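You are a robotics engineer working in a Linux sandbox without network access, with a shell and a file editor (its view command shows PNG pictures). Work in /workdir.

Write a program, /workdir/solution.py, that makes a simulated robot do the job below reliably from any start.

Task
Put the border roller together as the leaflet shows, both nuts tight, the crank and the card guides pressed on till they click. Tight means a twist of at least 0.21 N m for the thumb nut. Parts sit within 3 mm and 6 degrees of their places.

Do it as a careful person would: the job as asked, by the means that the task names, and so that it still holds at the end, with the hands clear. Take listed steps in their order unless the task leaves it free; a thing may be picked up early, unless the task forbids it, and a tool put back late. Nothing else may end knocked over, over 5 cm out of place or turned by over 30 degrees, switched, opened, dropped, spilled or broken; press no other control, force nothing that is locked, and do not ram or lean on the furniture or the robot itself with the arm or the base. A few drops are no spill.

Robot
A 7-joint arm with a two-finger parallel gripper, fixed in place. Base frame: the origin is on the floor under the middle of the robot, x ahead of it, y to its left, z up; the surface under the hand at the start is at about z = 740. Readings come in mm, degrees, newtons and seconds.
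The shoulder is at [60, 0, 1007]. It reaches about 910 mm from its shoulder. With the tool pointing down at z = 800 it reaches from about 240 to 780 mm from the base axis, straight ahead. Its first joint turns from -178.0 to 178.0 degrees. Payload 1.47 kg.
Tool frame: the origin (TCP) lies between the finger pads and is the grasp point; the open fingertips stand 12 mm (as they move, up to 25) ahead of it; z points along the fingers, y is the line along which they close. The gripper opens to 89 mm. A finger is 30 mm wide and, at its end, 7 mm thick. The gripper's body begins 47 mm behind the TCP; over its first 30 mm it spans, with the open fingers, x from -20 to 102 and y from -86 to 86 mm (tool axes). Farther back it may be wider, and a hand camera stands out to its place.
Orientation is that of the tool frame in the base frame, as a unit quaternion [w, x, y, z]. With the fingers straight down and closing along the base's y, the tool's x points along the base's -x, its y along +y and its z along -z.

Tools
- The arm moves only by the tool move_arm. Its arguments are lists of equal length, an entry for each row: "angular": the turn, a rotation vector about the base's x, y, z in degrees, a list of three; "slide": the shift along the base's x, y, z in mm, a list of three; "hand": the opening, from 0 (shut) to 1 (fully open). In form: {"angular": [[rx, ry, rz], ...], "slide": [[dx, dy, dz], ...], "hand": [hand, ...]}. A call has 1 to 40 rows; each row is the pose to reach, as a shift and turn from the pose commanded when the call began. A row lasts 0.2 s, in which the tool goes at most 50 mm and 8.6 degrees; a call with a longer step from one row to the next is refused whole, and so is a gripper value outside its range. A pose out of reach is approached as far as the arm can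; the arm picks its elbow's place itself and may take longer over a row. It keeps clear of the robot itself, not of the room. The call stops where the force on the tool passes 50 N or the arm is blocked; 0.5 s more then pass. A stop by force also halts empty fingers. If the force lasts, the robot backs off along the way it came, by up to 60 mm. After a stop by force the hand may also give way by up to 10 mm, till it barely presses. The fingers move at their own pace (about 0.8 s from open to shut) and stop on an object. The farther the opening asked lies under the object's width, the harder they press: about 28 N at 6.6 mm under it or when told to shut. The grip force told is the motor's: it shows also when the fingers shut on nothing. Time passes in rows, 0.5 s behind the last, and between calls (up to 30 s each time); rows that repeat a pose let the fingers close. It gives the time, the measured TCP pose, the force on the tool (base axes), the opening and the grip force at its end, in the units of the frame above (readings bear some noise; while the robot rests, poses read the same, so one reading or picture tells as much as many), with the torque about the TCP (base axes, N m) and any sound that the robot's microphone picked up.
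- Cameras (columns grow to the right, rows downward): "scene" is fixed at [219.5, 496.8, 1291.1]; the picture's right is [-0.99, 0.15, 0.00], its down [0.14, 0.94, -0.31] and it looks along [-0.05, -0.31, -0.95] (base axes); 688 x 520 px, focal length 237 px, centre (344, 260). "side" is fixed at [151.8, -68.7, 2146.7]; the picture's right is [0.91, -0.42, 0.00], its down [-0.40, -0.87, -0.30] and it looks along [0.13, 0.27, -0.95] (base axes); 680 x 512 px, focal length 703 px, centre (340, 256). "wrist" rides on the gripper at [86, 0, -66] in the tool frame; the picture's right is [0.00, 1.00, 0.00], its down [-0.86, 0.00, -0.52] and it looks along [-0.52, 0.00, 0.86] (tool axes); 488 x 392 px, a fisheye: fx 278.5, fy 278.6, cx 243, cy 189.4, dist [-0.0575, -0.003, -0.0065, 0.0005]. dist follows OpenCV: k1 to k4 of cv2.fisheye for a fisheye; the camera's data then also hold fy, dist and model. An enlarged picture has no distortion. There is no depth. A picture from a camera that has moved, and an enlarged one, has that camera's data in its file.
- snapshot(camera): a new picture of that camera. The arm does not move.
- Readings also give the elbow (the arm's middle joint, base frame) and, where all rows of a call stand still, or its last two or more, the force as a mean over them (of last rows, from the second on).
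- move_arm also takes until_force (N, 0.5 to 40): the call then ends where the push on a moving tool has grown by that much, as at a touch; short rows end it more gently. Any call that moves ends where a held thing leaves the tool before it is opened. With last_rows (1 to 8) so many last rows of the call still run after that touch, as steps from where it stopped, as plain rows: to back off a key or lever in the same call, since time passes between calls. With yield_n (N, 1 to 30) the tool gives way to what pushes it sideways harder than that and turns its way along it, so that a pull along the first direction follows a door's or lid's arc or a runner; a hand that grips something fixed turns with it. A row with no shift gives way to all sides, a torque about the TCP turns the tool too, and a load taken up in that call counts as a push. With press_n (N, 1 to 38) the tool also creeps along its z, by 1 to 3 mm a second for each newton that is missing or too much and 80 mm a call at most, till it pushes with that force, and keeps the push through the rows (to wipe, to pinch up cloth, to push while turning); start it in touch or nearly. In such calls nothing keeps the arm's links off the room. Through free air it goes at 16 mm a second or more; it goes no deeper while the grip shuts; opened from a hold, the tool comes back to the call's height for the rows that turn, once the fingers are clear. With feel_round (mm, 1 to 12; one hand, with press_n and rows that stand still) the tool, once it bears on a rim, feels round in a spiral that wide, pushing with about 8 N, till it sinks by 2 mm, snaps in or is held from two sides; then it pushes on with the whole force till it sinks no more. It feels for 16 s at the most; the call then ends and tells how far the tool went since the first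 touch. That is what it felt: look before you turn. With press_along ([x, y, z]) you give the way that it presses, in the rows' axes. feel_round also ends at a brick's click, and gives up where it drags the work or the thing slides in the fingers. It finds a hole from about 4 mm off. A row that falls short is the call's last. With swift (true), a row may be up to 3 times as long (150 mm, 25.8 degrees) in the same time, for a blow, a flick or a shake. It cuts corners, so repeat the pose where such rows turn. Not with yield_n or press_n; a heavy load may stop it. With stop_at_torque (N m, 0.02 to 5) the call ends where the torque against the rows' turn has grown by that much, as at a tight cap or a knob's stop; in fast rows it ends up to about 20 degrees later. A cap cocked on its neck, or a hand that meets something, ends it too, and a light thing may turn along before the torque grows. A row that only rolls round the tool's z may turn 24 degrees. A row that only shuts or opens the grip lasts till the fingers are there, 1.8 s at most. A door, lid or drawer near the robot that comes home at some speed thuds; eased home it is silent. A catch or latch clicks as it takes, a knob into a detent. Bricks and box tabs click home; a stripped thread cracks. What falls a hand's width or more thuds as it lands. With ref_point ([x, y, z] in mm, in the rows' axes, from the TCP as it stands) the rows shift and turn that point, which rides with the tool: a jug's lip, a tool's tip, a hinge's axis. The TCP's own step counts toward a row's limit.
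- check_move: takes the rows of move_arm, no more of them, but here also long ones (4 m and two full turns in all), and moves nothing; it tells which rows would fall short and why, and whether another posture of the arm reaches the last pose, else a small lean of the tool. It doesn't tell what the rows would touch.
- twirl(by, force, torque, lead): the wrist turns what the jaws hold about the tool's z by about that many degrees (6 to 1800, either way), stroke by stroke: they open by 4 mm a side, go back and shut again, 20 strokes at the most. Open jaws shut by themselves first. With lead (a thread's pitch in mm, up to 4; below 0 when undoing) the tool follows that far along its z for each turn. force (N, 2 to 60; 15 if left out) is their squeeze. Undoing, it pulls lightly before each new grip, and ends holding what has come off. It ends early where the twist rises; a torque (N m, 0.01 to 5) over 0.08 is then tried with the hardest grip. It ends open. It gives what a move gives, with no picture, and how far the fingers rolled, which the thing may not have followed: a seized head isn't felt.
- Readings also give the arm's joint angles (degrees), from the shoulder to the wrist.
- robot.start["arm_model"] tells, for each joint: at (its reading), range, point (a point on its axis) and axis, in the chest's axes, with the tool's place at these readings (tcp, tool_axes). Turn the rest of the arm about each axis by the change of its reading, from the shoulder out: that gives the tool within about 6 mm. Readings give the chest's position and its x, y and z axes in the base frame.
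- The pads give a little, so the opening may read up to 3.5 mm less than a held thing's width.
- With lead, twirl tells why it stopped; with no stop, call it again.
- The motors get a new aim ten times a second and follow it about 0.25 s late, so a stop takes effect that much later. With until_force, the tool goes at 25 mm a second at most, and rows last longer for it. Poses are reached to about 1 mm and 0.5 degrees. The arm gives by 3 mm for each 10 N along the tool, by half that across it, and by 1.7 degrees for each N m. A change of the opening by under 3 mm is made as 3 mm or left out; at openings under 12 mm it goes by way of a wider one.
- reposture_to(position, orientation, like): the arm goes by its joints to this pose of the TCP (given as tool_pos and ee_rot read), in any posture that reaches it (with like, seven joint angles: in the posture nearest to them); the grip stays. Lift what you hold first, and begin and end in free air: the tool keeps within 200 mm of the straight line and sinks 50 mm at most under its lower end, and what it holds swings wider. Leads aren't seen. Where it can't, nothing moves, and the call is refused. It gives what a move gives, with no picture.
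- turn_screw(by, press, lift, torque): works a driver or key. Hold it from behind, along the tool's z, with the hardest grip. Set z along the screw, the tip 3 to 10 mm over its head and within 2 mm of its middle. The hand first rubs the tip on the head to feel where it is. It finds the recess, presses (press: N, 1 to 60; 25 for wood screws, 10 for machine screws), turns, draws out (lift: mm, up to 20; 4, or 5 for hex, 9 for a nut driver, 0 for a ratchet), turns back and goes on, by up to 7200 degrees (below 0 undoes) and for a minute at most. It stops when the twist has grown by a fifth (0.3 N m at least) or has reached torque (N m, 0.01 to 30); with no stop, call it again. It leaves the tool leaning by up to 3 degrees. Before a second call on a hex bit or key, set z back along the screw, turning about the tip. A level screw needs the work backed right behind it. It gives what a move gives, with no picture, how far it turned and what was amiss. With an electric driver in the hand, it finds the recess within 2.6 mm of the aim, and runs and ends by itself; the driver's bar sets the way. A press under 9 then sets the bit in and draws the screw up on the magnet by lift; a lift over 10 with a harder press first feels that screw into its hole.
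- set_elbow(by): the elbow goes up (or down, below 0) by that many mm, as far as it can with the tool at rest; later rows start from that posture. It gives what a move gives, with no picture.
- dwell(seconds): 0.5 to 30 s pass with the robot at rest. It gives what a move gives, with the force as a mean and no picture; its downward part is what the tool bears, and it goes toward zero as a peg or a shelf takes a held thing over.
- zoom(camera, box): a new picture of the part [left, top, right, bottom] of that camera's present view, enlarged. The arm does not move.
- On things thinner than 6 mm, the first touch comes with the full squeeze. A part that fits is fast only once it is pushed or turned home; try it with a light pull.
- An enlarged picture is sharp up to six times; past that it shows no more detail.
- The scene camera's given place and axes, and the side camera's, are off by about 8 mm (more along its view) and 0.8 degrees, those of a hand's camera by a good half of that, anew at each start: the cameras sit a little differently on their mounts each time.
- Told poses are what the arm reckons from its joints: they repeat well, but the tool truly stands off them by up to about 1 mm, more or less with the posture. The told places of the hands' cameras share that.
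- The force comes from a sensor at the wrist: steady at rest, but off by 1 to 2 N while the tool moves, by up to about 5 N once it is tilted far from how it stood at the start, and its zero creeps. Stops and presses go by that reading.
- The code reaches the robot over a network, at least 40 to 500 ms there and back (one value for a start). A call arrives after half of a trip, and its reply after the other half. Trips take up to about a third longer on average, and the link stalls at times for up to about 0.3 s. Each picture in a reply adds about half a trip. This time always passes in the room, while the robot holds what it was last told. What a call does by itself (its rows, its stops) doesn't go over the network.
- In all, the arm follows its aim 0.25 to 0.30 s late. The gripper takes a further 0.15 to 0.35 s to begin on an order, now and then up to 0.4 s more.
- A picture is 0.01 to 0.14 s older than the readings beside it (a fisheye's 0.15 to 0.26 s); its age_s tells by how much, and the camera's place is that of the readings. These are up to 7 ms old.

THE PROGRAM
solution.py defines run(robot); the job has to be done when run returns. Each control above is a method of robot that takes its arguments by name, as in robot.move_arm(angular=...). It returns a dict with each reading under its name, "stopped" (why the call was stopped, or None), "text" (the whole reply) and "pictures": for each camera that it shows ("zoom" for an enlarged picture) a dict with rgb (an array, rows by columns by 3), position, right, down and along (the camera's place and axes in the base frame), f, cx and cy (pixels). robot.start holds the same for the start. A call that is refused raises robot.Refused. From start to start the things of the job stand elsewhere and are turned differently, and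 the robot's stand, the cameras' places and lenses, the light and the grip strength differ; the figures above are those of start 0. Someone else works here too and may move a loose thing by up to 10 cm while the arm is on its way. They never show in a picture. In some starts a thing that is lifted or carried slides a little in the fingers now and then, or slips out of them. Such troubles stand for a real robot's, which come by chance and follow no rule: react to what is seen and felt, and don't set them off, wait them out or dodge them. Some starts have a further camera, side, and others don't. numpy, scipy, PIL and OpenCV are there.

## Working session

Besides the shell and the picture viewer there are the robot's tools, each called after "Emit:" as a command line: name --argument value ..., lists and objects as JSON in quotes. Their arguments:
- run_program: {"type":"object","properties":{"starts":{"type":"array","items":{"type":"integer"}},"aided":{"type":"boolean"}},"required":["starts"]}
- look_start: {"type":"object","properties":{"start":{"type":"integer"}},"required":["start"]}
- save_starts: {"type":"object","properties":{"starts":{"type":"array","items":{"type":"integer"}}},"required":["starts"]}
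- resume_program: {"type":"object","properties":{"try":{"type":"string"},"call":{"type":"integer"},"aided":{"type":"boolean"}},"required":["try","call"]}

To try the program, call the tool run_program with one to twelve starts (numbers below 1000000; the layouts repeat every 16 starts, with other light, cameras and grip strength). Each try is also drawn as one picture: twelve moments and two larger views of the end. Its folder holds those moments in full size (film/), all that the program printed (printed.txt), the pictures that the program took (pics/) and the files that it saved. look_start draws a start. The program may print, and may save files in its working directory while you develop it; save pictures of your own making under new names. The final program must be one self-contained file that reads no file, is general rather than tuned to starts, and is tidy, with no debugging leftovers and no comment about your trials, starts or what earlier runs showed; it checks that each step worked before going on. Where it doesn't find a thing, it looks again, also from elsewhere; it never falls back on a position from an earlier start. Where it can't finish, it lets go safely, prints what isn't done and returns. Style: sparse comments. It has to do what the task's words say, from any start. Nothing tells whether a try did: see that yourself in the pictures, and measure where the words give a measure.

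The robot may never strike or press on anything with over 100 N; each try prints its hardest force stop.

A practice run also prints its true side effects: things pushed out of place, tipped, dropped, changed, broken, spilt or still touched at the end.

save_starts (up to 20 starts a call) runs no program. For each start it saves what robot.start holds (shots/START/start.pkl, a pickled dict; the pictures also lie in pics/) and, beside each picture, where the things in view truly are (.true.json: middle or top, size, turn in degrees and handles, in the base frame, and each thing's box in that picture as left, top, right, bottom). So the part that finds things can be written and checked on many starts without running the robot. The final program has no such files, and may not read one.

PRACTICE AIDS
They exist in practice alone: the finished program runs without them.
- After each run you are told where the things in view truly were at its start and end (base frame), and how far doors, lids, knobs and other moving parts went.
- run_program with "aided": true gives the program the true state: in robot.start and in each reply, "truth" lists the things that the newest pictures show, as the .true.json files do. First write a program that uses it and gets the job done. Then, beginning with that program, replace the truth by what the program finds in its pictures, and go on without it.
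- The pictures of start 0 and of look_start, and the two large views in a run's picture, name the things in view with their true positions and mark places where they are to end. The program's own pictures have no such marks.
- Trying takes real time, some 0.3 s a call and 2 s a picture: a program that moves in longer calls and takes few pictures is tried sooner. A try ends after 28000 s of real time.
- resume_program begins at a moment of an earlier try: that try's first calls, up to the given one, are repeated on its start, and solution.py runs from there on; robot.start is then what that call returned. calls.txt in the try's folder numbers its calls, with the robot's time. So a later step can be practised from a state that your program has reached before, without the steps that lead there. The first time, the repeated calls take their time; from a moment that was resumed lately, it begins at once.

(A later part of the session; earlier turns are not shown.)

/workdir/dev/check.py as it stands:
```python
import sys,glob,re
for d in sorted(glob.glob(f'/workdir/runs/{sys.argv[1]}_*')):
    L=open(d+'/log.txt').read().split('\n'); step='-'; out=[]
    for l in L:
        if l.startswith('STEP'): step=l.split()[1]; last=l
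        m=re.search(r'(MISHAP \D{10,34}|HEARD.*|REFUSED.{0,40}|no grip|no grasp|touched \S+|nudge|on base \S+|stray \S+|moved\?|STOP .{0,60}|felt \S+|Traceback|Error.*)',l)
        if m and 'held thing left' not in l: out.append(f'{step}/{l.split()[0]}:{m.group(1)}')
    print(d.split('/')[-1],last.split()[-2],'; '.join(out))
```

Emit:
run_program --starts '[108,109,110,111,112,113,114,115,116,117,118,119]'

```text
start 108: the program ran to its end; ended at 1349 s after 648 calls; force stops 0; side effects: none; picture: runs/032_start108/film.png
truly, at the start (base frame, mm): roller base middle [507.0, 203.0, 798.0], turned -143.0 degrees; bearing block middle [430.0, 82.0, 759.0], turned 59.0 degrees; bearing block middle [276.0, 405.0, 759.0], turned -151.0 degrees; bearing block middle [155.0, 313.0, 759.0], turned -38.0 degrees; bearing block middle [193.0, 432.0, 759.0], turned -141.0 degrees; pressure pad middle [231.0, 223.0, 750.0], turned -160.0 degrees; pressure pad middle [695.0, -109.0, 750.0], turned 179.0 degrees; plain roller middle [611.0, 16.0, 766.0], turned 43.0 degrees; dotted roller middle [661.0, 51.0, 766.0], turned 43.0 degrees; feed table middle [331.0, 317.0, 766.0], turned -126.0 degrees; exit table middle [236.0, 488.0, 766.0], turned 78.0 degrees; top bridge middle [406.0, 456.0, 752.0], turned -6.0 degrees; card guide middle [413.0, 157.0, 753.0], turned 71.0 degrees; card guide middle [339.0, 101.0, 753.0], turned 106.0 degrees; thumb nut middle [714.0, 63.0, 755.0], turned 43.0 degrees; thumb nut middle [771.0, -30.0, 755.0], turned -119.0 degrees
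truly, at the end (base frame, mm): roller base middle [507.0, 203.0, 798.0], turned -143.0 degrees; bearing block middle [551.0, 237.0, 804.0], turned -143.0 degrees; bearing block middle [464.0, 170.0, 804.0], turned -143.0 degrees; bearing block middle [551.0, 237.0, 777.0], turned -143.0 degrees; bearing block middle [464.0, 170.0, 777.0], turned -142.0 degrees; pressure pad middle [551.0, 236.0, 821.0], turned 38.0 degrees; pressure pad middle [463.0, 170.0, 821.0], turned -143.0 degrees; plain roller middle [508.0, 204.0, 785.0], turned -53.0 degrees; dotted roller middle [501.0, 199.0, 811.0], turned 127.0 degrees; feed table middle [475.0, 246.0, 777.0], turned -143.0 degrees; exit table middle [540.0, 160.0, 777.0], turned 37.0 degrees; top bridge middle [508.0, 203.0, 831.0], turned 37.0 degrees; card guide middle [494.0, 261.0, 803.0], turned 47.0 degrees; card guide middle [456.0, 232.0, 803.0], turned 27.0 degrees; thumb nut middle [474.0, 156.0, 846.0], turned 146.0 degrees; thumb nut middle [540.0, 250.0, 846.0], turned 8.0 degrees
DONE

start 109: the program ran to its end; ended at 1592 s after 738 calls; force stops 0; side effects: none; picture: runs/032_start109/film.png
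truly, at the start (base frame, mm): roller base middle [457.0, -111.0, 798.0], turned -90.0 degrees; bearing block middle [328.0, -219.0, 759.0], turned 123.0 degrees; bearing block middle [372.0, 62.0, 759.0], turned 42.0 degrees; bearing block middle [335.0, 274.0, 758.0], turned -47.0 degrees; bearing block middle [270.0, 165.0, 759.0], turned 14.0 degrees; pressure pad middle [583.0, -237.0, 750.0], turned 149.0 degrees; pressure pad middle [398.0, -488.0, 750.0], turned 160.0 degrees; plain roller middle [411.0, -361.0, 766.0], turned 0.0 degrees; dotted roller middle [471.0, -370.0, 766.0], turned 0.0 degrees; feed table middle [282.0, -32.0, 766.0], turned 98.0 degrees; exit table middle [447.0, 172.0, 766.0], turned 100.0 degrees; top bridge middle [629.0, 130.0, 752.0], turned 3.0 degrees; card guide middle [516.0, -292.0, 753.0], turned 135.0 degrees; card guide middle [524.0, 18.0, 753.0], turned -34.0 degrees; thumb nut middle [298.0, -444.0, 755.0], turned -137.0 degrees; thumb nut middle [503.0, -483.0, 755.0], turned -119.0 degrees
truly, at the end (base frame, mm): roller base middle [457.0, -111.0, 798.0], turned -90.0 degrees; bearing block middle [458.0, -56.0, 804.0], turned -90.0 degrees; bearing block middle [458.0, -56.0, 777.0], turned 90.0 degrees; bearing block middle [458.0, -166.0, 804.0], turned -90.0 degrees; bearing block middle [458.0, -166.0, 777.0], turned 90.0 degrees; pressure pad middle [457.0, -56.0, 821.0], turned 90.0 degrees; pressure pad middle [458.0, -166.0, 821.0], turned -90.0 degrees; plain roller middle [458.0, -111.0, 785.0], turned 0.0 degrees; dotted roller middle [458.0, -119.0, 811.0], turned 180.0 degrees; feed table middle [403.0, -111.0, 777.0], turned -90.0 degrees; exit table middle [512.0, -112.0, 777.0], turned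 -90.0 degrees; top bridge middle [458.0, -111.0, 831.0], turned 90.0 degrees; card guide middle [403.0, -135.0, 803.0], turned -43.0 degrees; card guide middle [403.0, -87.0, 803.0], turned 178.0 degrees; thumb nut middle [474.0, -166.0, 846.0], turned -59.0 degrees; thumb nut middle [441.0, -56.0, 846.0], turned -120.0 degrees
solution.py:786: RuntimeWarning: invalid value encountered in divide
  stencil = (inside / inside.sum() - rim / rim.sum()).astype(np.float32) / 2
DONE

start 110: the program ran to its end; ended at 1583 s after 664 calls; force stops 0; side effects: none; picture: runs/032_start110/film.png
truly, at the start (base frame, mm): roller base middle [264.0, 445.0, 798.0], turned -48.0 degrees; bearing block middle [274.0, 596.0, 759.0], turned -53.0 degrees; bearing block middle [-6.0, 487.0, 759.0], turned 90.0 degrees; bearing block middle [25.0, 572.0, 759.0], turned 46.0 degrees; bearing block middle [-31.0, 550.0, 759.0], turned 74.0 degrees; pressure pad middle [314.0, 235.0, 750.0], turned -170.0 degrees; pressure pad middle [617.0, 347.0, 750.0], turned 168.0 degrees; plain roller middle [399.0, 230.0, 766.0], turned 42.0 degrees; dotted roller middle [449.0, 264.0, 766.0], turned 42.0 degrees; feed table middle [168.0, 535.0, 766.0], turned -30.0 degrees; exit table middle [-91.0, 632.0, 763.0], turned 101.0 degrees; top bridge middle [95.0, 696.0, 752.0], turned -36.0 degrees; card guide middle [410.0, 528.0, 753.0], turned -46.0 degrees; card guide middle [153.0, 309.0, 753.0], turned 62.0 degrees; thumb nut middle [346.0, 90.0, 755.0], turned -48.0 degrees; thumb nut middle [472.0, 110.0, 755.0], turned 176.0 degrees
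truly, at the end (base frame, mm): roller base middle [264.0, 445.0, 798.0], turned -48.0 degrees; bearing block middle [227.0, 486.0, 777.0], turned -47.0 degrees; bearing block middle [301.0, 405.0, 804.0], turned 133.0 degrees; bearing block middle [301.0, 405.0, 777.0], turned 133.0 degrees; bearing block middle [227.0, 486.0, 804.0], turned -48.0 degrees; pressure pad middle [301.0, 405.0, 821.0], turned -48.0 degrees; pressure pad middle [226.0, 486.0, 821.0], turned 132.0 degrees; plain roller middle [264.0, 445.0, 785.0], turned 43.0 degrees; dotted roller middle [269.0, 440.0, 811.0], turned -138.0 degrees; feed table middle [224.0, 409.0, 777.0], turned -48.0 degrees; exit table middle [304.0, 482.0, 777.0], turned 133.0 degrees; top bridge middle [264.0, 445.0, 831.0], turned 132.0 degrees; card guide middle [208.0, 427.0, 803.0], turned -177.0 degrees; card guide middle [240.0, 391.0, 803.0], turned 59.0 degrees; thumb nut middle [314.0, 416.0, 846.0], turned -145.0 degrees; thumb nut middle [214.0, 474.0, 846.0], turned 51.0 degrees
DONE

start 111: the program ran to its end; ended at 1615 s after 768 calls; force stops 0; side effects: none; picture: runs/032_start111/film.png
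truly, at the start (base frame, mm): roller base middle [513.0, 298.0, 798.0], turned -80.0 degrees; bearing block middle [593.0, 540.0, 759.0], turned -116.0 degrees; bearing block middle [307.0, 516.0, 759.0], turned 31.0 degrees; bearing block middle [187.0, 550.0, 758.0], turned 161.0 degrees; bearing block middle [366.0, 635.0, 759.0], turned -59.0 degrees; pressure pad middle [703.0, 329.0, 750.0], turned -60.0 degrees; pressure pad middle [656.0, -11.0, 750.0], turned -176.0 degrees; plain roller middle [689.0, 144.0, 766.0], turned 42.0 degrees; dotted roller middle [739.0, 179.0, 766.0], turned 42.0 degrees; feed table middle [436.0, 477.0, 766.0], turned 102.0 degrees; exit table middle [236.0, 689.0, 760.0], turned -144.0 degrees; top bridge middle [462.0, 580.0, 752.0], turned -48.0 degrees; card guide middle [654.0, 340.0, 753.0], turned 172.0 degrees; card guide middle [396.0, 385.0, 753.0], turned 17.0 degrees; thumb nut middle [814.0, 84.0, 755.0], turned 78.0 degrees; thumb nut middle [749.0, 42.0, 755.0], turned 54.0 degrees
truly, at the end (base frame, mm): roller base middle [514.0, 298.0, 798.0], turned -80.0 degrees; bearing block middle [503.0, 352.0, 777.0], turned 100.0 degrees; bearing block middle [523.0, 244.0, 777.0], turned 100.0 degrees; bearing block middle [523.0, 244.0, 804.0], turned -80.0 degrees; bearing block middle [504.0, 353.0, 804.0], turned 100.0 degrees; pressure pad middle [504.0, 353.0, 821.0], turned 100.0 degrees; pressure pad middle [523.0, 244.0, 821.0], turned -80.0 degrees; plain roller middle [513.0, 298.0, 785.0], turned 10.0 degrees; dotted roller middle [515.0, 291.0, 811.0], turned -170.0 degrees; feed table middle [460.0, 289.0, 777.0], turned -80.0 degrees; exit table middle [567.0, 308.0, 777.0], turned 100.0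 degrees; top bridge middle [514.0, 298.0, 831.0], turned -80.0 degrees; card guide middle [456.0, 313.0, 803.0], turned -31.0 degrees; card guide middle [464.0, 265.0, 803.0], turned 51.0 degrees; thumb nut middle [487.0, 349.0, 846.0], turned -38.0 degrees; thumb nut middle [540.0, 247.0, 846.0], turned 67.0 degrees
DONE

start 112: the program ran to its end; ended at 1568 s after 647 calls; force stops 0; side effects: none; picture: runs/032_start112/film.png
truly, at the start (base frame, mm): roller base middle [359.0, 303.0, 798.0], turned 52.0 degrees; bearing block middle [354.0, 506.0, 759.0], turned -23.0 degrees; bearing block middle [87.0, 451.0, 759.0], turned 80.0 degrees; bearing block middle [59.0, 399.0, 759.0], turned -124.0 degrees; bearing block middle [27.0, 495.0, 759.0], turned -95.0 degrees; pressure pad middle [178.0, 303.0, 750.0], turned 30.0 degrees; pressure pad middle [563.0, -14.0, 750.0], turned -49.0 degrees; plain roller middle [497.0, 129.0, 766.0], turned 45.0 degrees; dotted roller middle [546.0, 166.0, 766.0], turned 45.0 degrees; feed table middle [255.0, 418.0, 766.0], turned 140.0 degrees; exit table middle [112.0, 562.0, 766.0], turned 89.0 degrees; top bridge middle [243.0, 648.0, 752.0], turned 54.0 degrees; card guide middle [154.0, 358.0, 753.0], turned 138.0 degrees; card guide middle [486.0, 332.0, 753.0], turned -136.0 degrees; thumb nut middle [463.0, -35.0, 755.0], turned 153.0 degrees; thumb nut middle [480.0, 32.0, 755.0], turned 71.0 degrees
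truly, at the end (base frame, mm): roller base middle [358.0, 303.0, 798.0], turned 52.0 degrees; bearing block middle [392.0, 347.0, 777.0], turned -128.0 degrees; bearing block middle [325.0, 260.0, 804.0], turned 53.0 degrees; bearing block middle [324.0, 260.0, 777.0], turned -128.0 degrees; bearing block middle [392.0, 347.0, 804.0], turned -128.0 degrees; pressure pad middle [324.0, 260.0, 821.0], turned 52.0 degrees; pressure pad middle [392.0, 347.0, 821.0], turned 52.0 degrees; plain roller middle [358.0, 304.0, 785.0], turned 142.0 degrees; dotted roller middle [363.0, 310.0, 811.0], turned -38.0 degrees; feed table middle [401.0, 271.0, 777.0], turned -128.0 degrees; exit table middle [315.0, 336.0, 777.0], turned 52.0 degrees; top bridge middle [358.0, 304.0, 831.0], turned 52.0 degrees; card guide middle [415.0, 289.0, 803.0], turned 44.0 degrees; card guide middle [386.0, 252.0, 803.0], turned 42.0 degrees; thumb nut middle [338.0, 249.0, 846.0], turned 112.0 degrees; thumb nut middle [378.0, 357.0, 846.0], turned 38.0 degrees
DONE

start 113: the program ran to its end; ended at 1240 s after 601 calls; force stops 0; side effects: none; picture: runs/032_start113/film.png
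truly, at the start (base frame, mm): roller base middle [376.0, 348.0, 798.0], turned -45.0 degrees; bearing block middle [271.0, 442.0, 759.0], turned -80.0 degrees; bearing block middle [140.0, 609.0, 759.0], turned 59.0 degrees; bearing block middle [67.0, 413.0, 759.0], turned -156.0 degrees; bearing block middle [190.0, 421.0, 759.0], turned -128.0 degrees; pressure pad middle [314.0, 168.0, 750.0], turned -69.0 degrees; pressure pad middle [492.0, 78.0, 750.0], turned 138.0 degrees; plain roller middle [520.0, 138.0, 766.0], turned 45.0 degrees; dotted roller middle [568.0, 175.0, 766.0], turned 45.0 degrees; feed table middle [253.0, 269.0, 766.0], turned 107.0 degrees; exit table middle [53.0, 552.0, 763.0], turned 135.0 degrees; top bridge middle [259.0, 606.0, 752.0], turned -28.0 degrees; card guide middle [611.0, 306.0, 753.0], turned 123.0 degrees; card guide middle [367.0, 467.0, 753.0], turned -69.0 degrees; thumb nut middle [465.0, 21.0, 755.0], turned 161.0 degrees; thumb nut middle [588.0, -19.0, 749.0], turned 74.0 degrees
truly, at the end (base frame, mm): roller base middle [376.0, 348.0, 798.0], turned -45.0 degrees; bearing block middle [338.0, 387.0, 777.0], turned -45.0 degrees; bearing block middle [415.0, 309.0, 777.0], turned -45.0 degrees; bearing block middle [415.0, 309.0, 804.0], turned 135.0 degrees; bearing block middle [338.0, 387.0, 804.0], turned 135.0 degrees; pressure pad middle [337.0, 387.0, 821.0], turned -45.0 degrees; pressure pad middle [415.0, 309.0, 821.0], turned 135.0 degrees; plain roller middle [377.0, 349.0, 785.0], turned 45.0 degrees; dotted roller middle [382.0, 343.0, 811.0], turned -135.0 degrees; feed table middle [338.0, 310.0, 777.0], turned -45.0 degrees; exit table middle [415.0, 386.0, 777.0], turned 135.0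 degrees; top bridge middle [376.0, 348.0, 831.0], turned 134.0 degrees; card guide middle [355.0, 293.0, 803.0], turned 43.0 degrees; card guide middle [321.0, 327.0, 803.0], turned -162.0 degrees; thumb nut middle [325.0, 375.0, 846.0], turned -172.0 degrees; thumb nut middle [427.0, 321.0, 846.0], turned 142.0 degrees
DONE

start 114: the program ran to its end; ended at 1371 s after 637 calls; force stops 0; side effects: none; picture: runs/032_start114/film.png
truly, at the start (base frame, mm): roller base middle [433.0, 336.0, 798.0], turned 134.0 degrees; bearing block middle [397.0, 525.0, 759.0], turned -98.0 degrees; bearing block middle [72.0, 589.0, 758.0], turned 70.0 degrees; bearing block middle [125.0, 426.0, 759.0], turned 148.0 degrees; bearing block middle [116.0, 519.0, 759.0], turned 35.0 degrees; pressure pad middle [415.0, 166.0, 750.0], turned -50.0 degrees; pressure pad middle [692.0, 112.0, 750.0], turned -79.0 degrees; plain roller middle [544.0, 156.0, 766.0], turned 46.0 degrees; dotted roller middle [592.0, 193.0, 766.0], turned 46.0 degrees; feed table middle [245.0, 380.0, 766.0], turned 135.0 degrees; exit table middle [237.0, 533.0, 766.0], turned -29.0 degrees; top bridge middle [278.0, 656.0, 752.0], turned -97.0 degrees; card guide middle [321.0, 363.0, 753.0], turned 112.0 degrees; card guide middle [367.0, 570.0, 753.0], turned -13.0 degrees; thumb nut middle [711.0, 248.0, 755.0], turned -38.0 degrees; thumb nut middle [566.0, -17.0, 755.0], turned -34.0 degrees
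truly, at the end (base frame, mm): roller base middle [437.0, 343.0, 798.0], turned 131.0 degrees; bearing block middle [473.0, 301.0, 777.0], turned -49.0 degrees; bearing block middle [401.0, 385.0, 804.0], turned 131.0 degrees; bearing block middle [473.0, 301.0, 804.0], turned 131.0 degrees; bearing block middle [402.0, 385.0, 777.0], turned 131.0 degrees; pressure pad middle [473.0, 301.0, 821.0], turned -48.0 degrees; pressure pad middle [402.0, 385.0, 821.0], turned -50.0 degrees; plain roller middle [438.0, 343.0, 785.0], turned -140.0 degrees; dotted roller middle [432.0, 349.0, 811.0], turned -139.0 degrees; feed table middle [478.0, 378.0, 777.0], turned 131.0 degrees; exit table middle [396.0, 308.0, 777.0], turned 131.0 degrees; top bridge middle [437.0, 342.0, 831.0], turned 131.0 degrees; card guide middle [494.0, 360.0, 803.0], turned 0.0 degrees; card guide middle [462.0, 396.0, 803.0], turned -94.0 degrees; thumb nut middle [486.0, 312.0, 846.0], turned 142.0 degrees; thumb nut middle [388.0, 374.0, 846.0], turned 78.0 degrees
DONE

start 115: the program ran to its end; ended at 1350 s after 656 calls; force stops 0; side effects: none; picture: runs/032_start115/film.png
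truly, at the start (base frame, mm): roller base middle [399.0, 380.0, 798.0], turned -47.0 degrees; bearing block middle [476.0, 271.0, 759.0], turned -150.0 degrees; bearing block middle [235.0, 682.0, 759.0], turned -85.0 degrees; bearing block middle [42.0, 541.0, 759.0], turned 104.0 degrees; bearing block middle [221.0, 597.0, 759.0], turned 176.0 degrees; pressure pad middle [339.0, 214.0, 750.0], turned -15.0 degrees; pressure pad middle [526.0, -13.0, 750.0], turned -178.0 degrees; plain roller middle [534.0, 165.0, 766.0], turned 43.0 degrees; dotted roller middle [584.0, 199.0, 766.0], turned 43.0 degrees; feed table middle [269.0, 478.0, 766.0], turned -47.0 degrees; exit table middle [137.0, 640.0, 763.0], turned 126.0 degrees; top bridge middle [331.0, 566.0, 752.0], turned -122.0 degrees; card guide middle [385.0, 517.0, 753.0], turned -5.0 degrees; card guide middle [606.0, 340.0, 753.0], turned 151.0 degrees; thumb nut middle [701.0, 165.0, 755.0], turned -46.0 degrees; thumb nut middle [665.0, 211.0, 755.0], turned 132.0 degrees
truly, at the end (base frame, mm): roller base middle [399.0, 380.0, 798.0], turned -47.0 degrees; bearing block middle [436.0, 339.0, 804.0], turned -48.0 degrees; bearing block middle [362.0, 421.0, 777.0], turned 132.0 degrees; bearing block middle [362.0, 421.0, 804.0], turned -48.0 degrees; bearing block middle [437.0, 340.0, 777.0], turned -48.0 degrees; pressure pad middle [436.0, 340.0, 821.0], turned -48.0 degrees; plain roller middle [400.0, 381.0, 785.0], turned 42.0 degrees; dotted roller middle [404.0, 374.0, 811.0], turned 42.0 degrees; feed table middle [360.0, 344.0, 777.0], turned -47.0 degrees; exit table middle [439.0, 416.0, 777.0], turned 133.0 degrees; top bridge middle [399.0, 381.0, 831.0], turned 132.0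 degrees; card guide middle [343.0, 362.0, 803.0], turned 26.0 degrees; card guide middle [376.0, 326.0, 803.0], turned -119.0 degrees; thumb nut middle [349.0, 409.0, 846.0], turned -125.0 degrees; thumb nut middle [449.0, 351.0, 846.0], turned 91.0 degrees; roller crank middle [476.0, 324.0, 811.0], turned 42.0 degrees
DONE

start 116: the program ran to its end; ended at 1312 s after 620 calls; force stops 0; side effects: none; picture: runs/032_start116/film.png
truly, at the start (base frame, mm): roller base middle [514.0, 330.0, 798.0], turned -47.0 degrees; bearing block middle [498.0, 165.0, 759.0], turned -134.0 degrees; bearing block middle [218.0, 554.0, 759.0], turned -145.0 degrees; bearing block middle [269.0, 433.0, 759.0], turned 113.0 degrees; bearing block middle [187.0, 483.0, 759.0], turned 57.0 degrees; pressure pad middle [711.0, 307.0, 750.0], turned 18.0 degrees; pressure pad middle [607.0, 60.0, 750.0], turned -173.0 degrees; plain roller middle [651.0, 116.0, 766.0], turned 43.0 degrees; dotted roller middle [701.0, 151.0, 766.0], turned 43.0 degrees; feed table middle [404.0, 410.0, 766.0], turned -146.0 degrees; exit table middle [341.0, 487.0, 766.0], turned 66.0 degrees; top bridge middle [431.0, 621.0, 752.0], turned -143.0 degrees; card guide middle [516.0, 467.0, 753.0], turned -73.0 degrees; card guide middle [452.0, 216.0, 753.0], turned 141.0 degrees; thumb nut middle [828.0, 183.0, 755.0], turned 64.0 degrees; thumb nut middle [627.0, -3.0, 755.0], turned -104.0 degrees
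truly, at the end (base frame, mm): roller base middle [514.0, 331.0, 798.0], turned -47.0 degrees; bearing block middle [552.0, 291.0, 777.0], turned -47.0 degrees; bearing block middle [477.0, 370.0, 804.0], turned -47.0 degrees; bearing block middle [551.0, 291.0, 804.0], turned 133.0 degrees; bearing block middle [477.0, 371.0, 777.0], turned 133.0 degrees; pressure pad middle [476.0, 371.0, 821.0], turned 133.0 degrees; pressure pad middle [551.0, 290.0, 821.0], turned -47.0 degrees; plain roller middle [515.0, 331.0, 785.0], turned -137.0 degrees; dotted roller middle [519.0, 325.0, 811.0], turned -137.0 degrees; feed table middle [475.0, 294.0, 777.0], turned 133.0 degrees; exit table middle [554.0, 368.0, 777.0], turned 133.0 degrees; top bridge middle [515.0, 331.0, 831.0], turned -47.0 degrees; card guide middle [459.0, 311.0, 803.0], turned -163.0 degrees; card guide middle [491.0, 276.0, 803.0], turned -2.0 degrees; thumb nut middle [464.0, 359.0, 846.0], turned -152.0 degrees; thumb nut middle [564.0, 302.0, 846.0], turned -43.0 degrees
DONE

start 117: the program ran to its end; ended at 1657 s after 818 calls; force stops 0; side effects: none; picture: runs/032_start117/film.png
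truly, at the start (base frame, mm): roller base middle [472.0, 302.0, 798.0], turned -44.0 degrees; bearing block middle [530.0, 193.0, 759.0], turned 161.0 degrees; bearing block middle [205.0, 363.0, 759.0], turned -54.0 degrees; bearing block middle [388.0, 596.0, 759.0], turned 79.0 degrees; bearing block middle [195.0, 452.0, 759.0], turned -165.0 degrees; pressure pad middle [533.0, 104.0, 750.0], turned -168.0 degrees; pressure pad middle [747.0, 129.0, 750.0], turned 53.0 degrees; plain roller middle [620.0, 95.0, 766.0], turned 46.0 degrees; dotted roller middle [667.0, 132.0, 766.0], turned 46.0 degrees; feed table middle [393.0, 446.0, 766.0], turned -128.0 degrees; exit table middle [79.0, 458.0, 763.0], turned 59.0 degrees; top bridge middle [189.0, 550.0, 752.0], turned -42.0 degrees; card guide middle [305.0, 279.0, 753.0], turned 11.0 degrees; card guide middle [467.0, 484.0, 753.0], turned -132.0 degrees; thumb nut middle [551.0, 9.0, 755.0], turned -38.0 degrees; thumb nut middle [672.0, -61.0, 755.0], turned 147.0 degrees
truly, at the end (base frame, mm): roller base middle [472.0, 302.0, 798.0], turned -44.0 degrees; bearing block middle [433.0, 341.0, 777.0], turned -45.0 degrees; bearing block middle [511.0, 264.0, 804.0], turned -44.0 degrees; bearing block middle [433.0, 340.0, 804.0], turned -44.0 degrees; bearing block middle [512.0, 264.0, 777.0], turned 136.0 degrees; pressure pad middle [433.0, 341.0, 821.0], turned 136.0 degrees; pressure pad middle [511.0, 264.0, 821.0], turned -43.0 degrees; plain roller middle [472.0, 303.0, 785.0], turned -135.0 degrees; dotted roller middle [478.0, 297.0, 811.0], turned -134.0 degrees; feed table middle [435.0, 264.0, 777.0], turned 136.0 degrees; exit table middle [510.0, 341.0, 777.0], turned -44.0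 degrees; top bridge middle [473.0, 302.0, 831.0], turned 136.0 degrees; card guide middle [418.0, 280.0, 803.0], turned 5.0 degrees; card guide middle [452.0, 247.0, 803.0], turned -170.0 degrees; thumb nut middle [524.0, 276.0, 846.0], turned -110.0 degrees; thumb nut middle [421.0, 329.0, 846.0], turned 146.0 degrees
DONE

start 118: the program ran to its end; ended at 1338 s after 556 calls; force stops 0; side effects: none; picture: runs/032_start118/film.png
truly, at the start (base frame, mm): roller base middle [408.0, -111.0, 798.0], turned -24.0 degrees; bearing block middle [348.0, 86.0, 759.0], turned -9.0 degrees; bearing block middle [435.0, 179.0, 759.0], turned 67.0 degrees; bearing block middle [274.0, 167.0, 759.0], turned -63.0 degrees; bearing block middle [347.0, 164.0, 759.0], turned -169.0 degrees; pressure pad middle [371.0, 21.0, 750.0], turned 95.0 degrees; pressure pad middle [425.0, -439.0, 750.0], turned -83.0 degrees; plain roller middle [392.0, -322.0, 766.0], turned 1.0 degrees; dotted roller middle [452.0, -330.0, 766.0], turned 1.0 degrees; feed table middle [436.0, 78.0, 766.0], turned -87.0 degrees; exit table middle [399.0, 283.0, 766.0], turned -20.0 degrees; top bridge middle [511.0, 170.0, 752.0], turned 84.0 degrees; card guide middle [582.0, -140.0, 753.0], turned 9.0 degrees; card guide middle [517.0, 38.0, 753.0], turned 17.0 degrees; thumb nut middle [307.0, -298.0, 755.0], turned -172.0 degrees; thumb nut middle [479.0, -465.0, 755.0], turned -90.0 degrees
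truly, at the end (base frame, mm): roller base middle [408.0, -111.0, 798.0], turned -24.0 degrees; bearing block middle [459.0, -134.0, 804.0], turned 156.0 degrees; bearing block middle [459.0, -133.0, 777.0], turned 156.0 degrees; bearing block middle [358.0, -89.0, 804.0], turned 156.0 degrees; bearing block middle [358.0, -89.0, 777.0], turned 156.0 degrees; pressure pad middle [358.0, -88.0, 821.0], turned -24.0 degrees; pressure pad middle [459.0, -133.0, 821.0], turned -24.0 degrees; plain roller middle [409.0, -111.0, 785.0], turned 66.0 degrees; dotted roller middle [415.0, -115.0, 811.0], turned -114.0 degrees; feed table middle [386.0, -160.0, 777.0], turned -24.0 degrees; exit table middle [430.0, -62.0, 777.0], turned 156.0 degrees; top bridge middle [409.0, -111.0, 831.0], turned -24.0 degrees; card guide middle [364.0, -150.0, 803.0], turned -155.0 degrees; card guide middle [408.0, -170.0, 803.0], turned 142.0 degrees; thumb nut middle [351.0, -104.0, 846.0], turned 73.0 degrees; thumb nut middle [465.0, -118.0, 846.0], turned -85.0 degrees
DONE

start 119: the program ran to its end; ended at 1158 s after 499 calls; force stops 0; side effects: none; picture: runs/032_start119/film.png
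truly, at the start (base frame, mm): roller base middle [434.0, 183.0, 798.0], turned 9.0 degrees; bearing block middle [270.0, 246.0, 759.0], turned -45.0 degrees; bearing block middle [388.0, 397.0, 759.0], turned 23.0 degrees; bearing block middle [244.0, 378.0, 759.0], turned -138.0 degrees; bearing block middle [129.0, 365.0, 759.0], turned -125.0 degrees; pressure pad middle [517.0, 39.0, 750.0], turned 84.0 degrees; pressure pad middle [771.0, 55.0, 750.0], turned 156.0 degrees; plain roller middle [615.0, 26.0, 766.0], turned 45.0 degrees; dotted roller middle [663.0, 63.0, 766.0], turned 45.0 degrees; feed table middle [333.0, 325.0, 766.0], turned -45.0 degrees; exit table middle [145.0, 457.0, 763.0], turned 7.0 degrees; top bridge middle [290.0, 517.0, 752.0], turned 65.0 degrees; card guide middle [686.0, 225.0, 753.0], turned -148.0 degrees; card guide middle [540.0, 273.0, 753.0], turned -3.0 degrees; thumb nut middle [614.0, -164.0, 755.0], turned 103.0 degrees; thumb nut middle [672.0, -122.0, 755.0], turned 123.0 degrees
truly, at the end (base frame, mm): roller base middle [434.0, 183.0, 798.0], turned 9.0 degrees; bearing block middle [380.0, 174.0, 804.0], turned 9.0 degrees; bearing block middle [489.0, 192.0, 777.0], turned 9.0 degrees; bearing block middle [380.0, 174.0, 777.0], turned -171.0 degrees; bearing block middle [489.0, 192.0, 804.0], turned -171.0 degrees; pressure pad middle [380.0, 174.0, 821.0], turned -172.0 degrees; pressure pad middle [489.0, 191.0, 821.0], turned -171.0 degrees; plain roller middle [434.0, 183.0, 785.0], turned 99.0 degrees; dotted roller middle [442.0, 184.0, 811.0], turned -81.0 degrees; feed table middle [443.0, 130.0, 777.0], turned -171.0 degrees; exit table middle [426.0, 236.0, 777.0], turned -171.0 degrees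; top bridge middle [435.0, 183.0, 831.0], turned 9.0 degrees; card guide middle [467.0, 133.0, 803.0], turned 21.0 degrees; card guide middle [419.0, 126.0, 803.0], turned -92.0 degrees; thumb nut middle [486.0, 208.0, 846.0], turned -33.0 degrees; thumb nut middle [383.0, 157.0, 846.0], turned 102.0 degrees
DONE
```

```bash
cd /workdir/dev; sed -i 's/|on base \\S+|/|on base \\S+|stray \\S+|/; s/MISHAP .{10,42}/MISHAP \\D{10,34}/' check.py; python3 check.py 032
```

```text
032_start108 623 4/165:HEARD thud; 4/165:MISHAP the part slipped out of the finger; 10/512:felt -1.11; 11/535:felt -0.97
032_start109 710 8/356:moved?; 8/365:moved?; 11/586:moved?
032_start110 637 2/145:stray 0.52; 2/166:stray 0.78; 4/276:felt 0.53; 5/289:nudge; 11/542:felt -0.74
032_start111 721 4/257:felt -0.26; 9/449:moved?; 9/456:moved?; 9/466:touched 3.93; 9/513:stray 0.7; 9/523:moved?; 14/689:moved?
032_start112 621 0/71:felt 5.64; 1/97:felt 5.47; 4/182:felt 0.59; 10/405:felt 0.39; 14/530:moved?; 14/585:felt -0.73; 14/603:MISHAP the thumb nut is not tight 
032_start113 572 3/139:felt 0.31; 6/261:MISHAP the part slipped out of the finger; 11/460:felt 0.49; 12/488:felt 1.05; 13/504:MISHAP the part slipped out of the finger
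032_start114 609 1/91:MISHAP the part slipped out of the finger; 5/238:MISHAP the base is not where it was ; 6/300:HEARD thud; 6/300:MISHAP the part slipped out of the finger; 6/318:on base 0.79; 10/493:felt -1.54
032_start115 603 8/305:moved?; 12/509:moved?; 12/516:moved?; 12/523:moved?
032_start116 570 4/191:felt -0.77; 5/228:touched 7.62
032_start117 791 3/127:moved?; 4/201:MISHAP the part slipped out of the finger; 4/252:moved?; 4/278:stray 0.75; 4/316:MISHAP the part slipped out of the finger; 10/642:felt -0.26; 11/666:felt -0.34; 14/747:HEARD thud; 14/747:MISHAP the part slipped out of the finger
032_start118 534 10/426:felt -0.62; 11/449:felt -0.5
032_start119 473 0/67:felt 5.87; 10/361:felt -0.37; 11/382:felt -0.05
```

```bash
cd /workdir/dev; ls; wc -l p[1-8]_*.py; cat go.sh mk.sh; cat dbg.py; cat t_2.py
```

```text
H0.pkl
__pycache__
bench.py
bundle.py
check.py
dbg.py
dims.py
ed.py
go.sh
lib0.py
mk.sh
mont.py
native.py
off.py
old_p8.txt
old_vis.py
p1_geom.py
p2_parts.py
p3_vis.py
p4_find.py
p5_arm.py
p6_bench.py
p7_hand.py
p8_job.py
plan.py
t_1.py
t_2.py
t_3.py
t_collect.py
t_grip.py
t_survey.py
truth.pkl
tum.py
tune.py
   222 p1_geom.py
   220 p2_parts.py
   205 p3_vis.py
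   240 p4_find.py
   197 p5_arm.py
   265 p6_bench.py
   425 p7_hand.py
   329 p8_job.py
  2103 total
#!/bin/bash
# go.sh [run step]
cd /workdir/dev
if [ -n "$1" ]; then sed -i "1s/.*/RESUME=('$1',$2)/" t_2.py; grep "STEP $2 " ../runs/$1/log.txt; else sed -i "1s/.*/RESUME=None/" t_2.py; fi
./mk.sh p[1-9]_*.py dbg.py t_2.py; cd /workdir; python3 -c "import solution"
#!/bin/bash
# mk.sh parts... -> solution.py
cd /workdir/dev; python3 - "$@" <<'P'
import sys
open('/workdir/solution.py','w').write('\n\n\n'.join(open(f).read().strip('\n') for f in sys.argv[1:])+'\n')
P
import pickle,time as _t,traceback,os
np.set_printoptions(suppress=True,linewidth=170,precision=2)
class Spy:
    def __init__(s,robot): s.r=robot; s.start=robot.start; s.Refused=robot.Refused; s.n=0; s.truth=robot.start.get('truth',[]); s.pics=0
    def __getattr__(s,name):
        f=getattr(s.r,name)
        def g(**a):
            s.n+=1
            if s.n==1400: raise RuntimeError('too long')
            try: r=f(**a)
            except s.Refused as e:
                log('REFUSED',name,str(e)[:200]); raise
            if r.get('truth'): s.truth=r['truth']
            if r.get('stopped') and 'as much as was asked' not in r['stopped'] and name!='twirl' and 'feel_round' not in a: log('STOP',name,r['stopped'][:160],r['tool_pos'],r['width'])
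            if r.get('heard') and r['heard']!='snap': log('HEARD',r['heard'])
            return r
        return g
VIEWS=[]
_view=Arm.view
def view(self,box=None):
    v=_view(self,box); VIEWS.append((self.robot.n,cv2.imencode('.png',v.rgb)[1],v.f,v.c,v.dist,v.frame,v.told,v.tool,self.width)); v.n=self.robot.n; return v
Arm.view=view
def dump(extra=None): pickle.dump((VIEWS,extra),open('views.pkl','wb'))
SPY=[None]
LOG=open('log.txt','w',buffering=1)
def log(*a): print('  ',SPY[0].n,*[round(float(x),2) if isinstance(x,(float,np.floating)) else x for x in a],file=LOG)
def truth(name,near):
    c=[x for x in SPY[0].truth if x['name']==name]
    return min(c,key=lambda x:np.linalg.norm(np.array(x['centre'])-near)) if c else None
def save_state(j,i):
    pickle.dump(dict(mount=j.arm.mount,camera=j.arm.camera,floor=j.floor,base=j.base,leaflet=j.leaflet,things=[(t.kind.name,t.T,t.merit,t.sure) for t in j.things],clutter=[c.solids for c,_ in j.clutter],mounted=[(k.name,T) for k,T in j.mounted],charts=[(c.view.n) for c in j.charts],call=SPY[0].n),open(f'state{i}.pkl','wb'))
NOTES=[]
def note(kind,views,T,tag): NOTES.append((kind.name,[v.n for v in views],T,tag))
def dump(extra=None): pickle.dump((VIEWS,extra),open('views.pkl','wb')); pickle.dump(NOTES,open('notes.pkl','wb'))
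def load_state(j,path):
    s=pickle.load(open(path,'rb')); K={k.name:k for k in KIT}
    j.arm.mount,j.arm.camera,j.floor,j.base,j.leaflet=[s[k] for k in ('mount','camera','floor','base','leaflet')]
    j.things=[]
    for n,T,m,sure in s['things']: t=Thing(K[n],T,m); t.sure=sure; j.things.append(t)
    j.clutter=[(Shape(c),np.eye(4)) for c in s['clutter']]; j.mounted=[(K[n],T) for n,T in s['mounted']]
    for n,rgb,f,c,dist,frame,told,tool,w in s['chartviews']:
        v=View(dict(rgb=rgb if rgb.ndim==3 else cv2.imdecode(rgb,1),f=f[0],fy=f[1],cx=c[0],cy=c[1],position=told[:3,3],right=told[:3,0],down=told[:3,1],along=told[:3,2]),tool,w)
        v.c,v.dist,v.frame,v.n=c,dist,frame,n; j.charts.append(Chart(v,j.floor,j.fixed())); VIEWS.append((v.n,rgb,f,c,dist,frame,told,tool,w))
    j.arm.opening=s['opening']; SPY[0].n=s['call']
def save_state(j,i):
    ns=[c.view.n for c in j.charts]
    pickle.dump(dict(mount=j.arm.mount,camera=j.arm.camera,floor=j.floor,base=j.base,leaflet=j.leaflet,things=[(t.kind.name,t.T,t.merit,t.sure) for t in j.things],clutter=[c.solids for c,_ in j.clutter],mounted=[(k.name,T) for k,T in j.mounted],chartviews=[v for v in VIEWS if v[0] in ns],opening=j.arm.opening,call=SPY[0].n),open(f'state{i}.pkl','wb'))
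def said(r):
    skip=('time','tool_pos','ee_rot','contact_force','moment','width','grip_force','joint','elbow','chest','mean force','truth','pictures')
    return ' | '.join(l[:260] for l in r['text'].split('\n') if l and not l.startswith(skip))+' '+str({k:v for k,v in r.items() if not k.startswith(skip+('text','stopped'))})[:200]
RESUME=None
def run(robot):
    robot=SPY[0]=Spy(robot); now=robot.start
    if RESUME: robot.start=pickle.load(open(f'/workdir/runs/{RESUME[0]}/start.pkl','rb'))
    pickle.dump(robot.start,open('start.pkl','wb'))
    j=Job(robot); t=_t.process_time(); first=0; j.arm.reading=now
    try:
        if RESUME:
            load_state(j,f'/workdir/runs/{RESUME[0]}/state{RESUME[1]}.pkl'); first=RESUME[1]
            if os.path.exists('/workdir/dev/patch.py'): exec(open('/workdir/dev/patch.py').read())
        else:
            j.get_ready(); log('cal',j.arm.mount,j.base[:3,3],heading(j.base[:,0]),_t.process_time()-t)
            log(' | '.join(k.name[:5]+':'+''.join(' %.2f/%d'%(th.merit,k.rest_of(th.T)[0]) for th in j.things if th.kind is k) for k in KIT))
        for i,step in list(enumerate(STEPS))[first:]:
            print('STEP',i,step.kind.name,robot.n,'%.0f'%(_t.process_time()-t),file=LOG); save_state(j,i)
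            j.do(step)
        print('DONE')
    except Exception as e: traceback.print_exc(file=LOG); print('FAILED',len(j.mounted),repr(e)[:100])
    try: j.withdraw()
    except Exception: traceback.print_exc(file=LOG)
    dump((j.base,j.leaflet,j.floor,robot.start.get('truth')))
```

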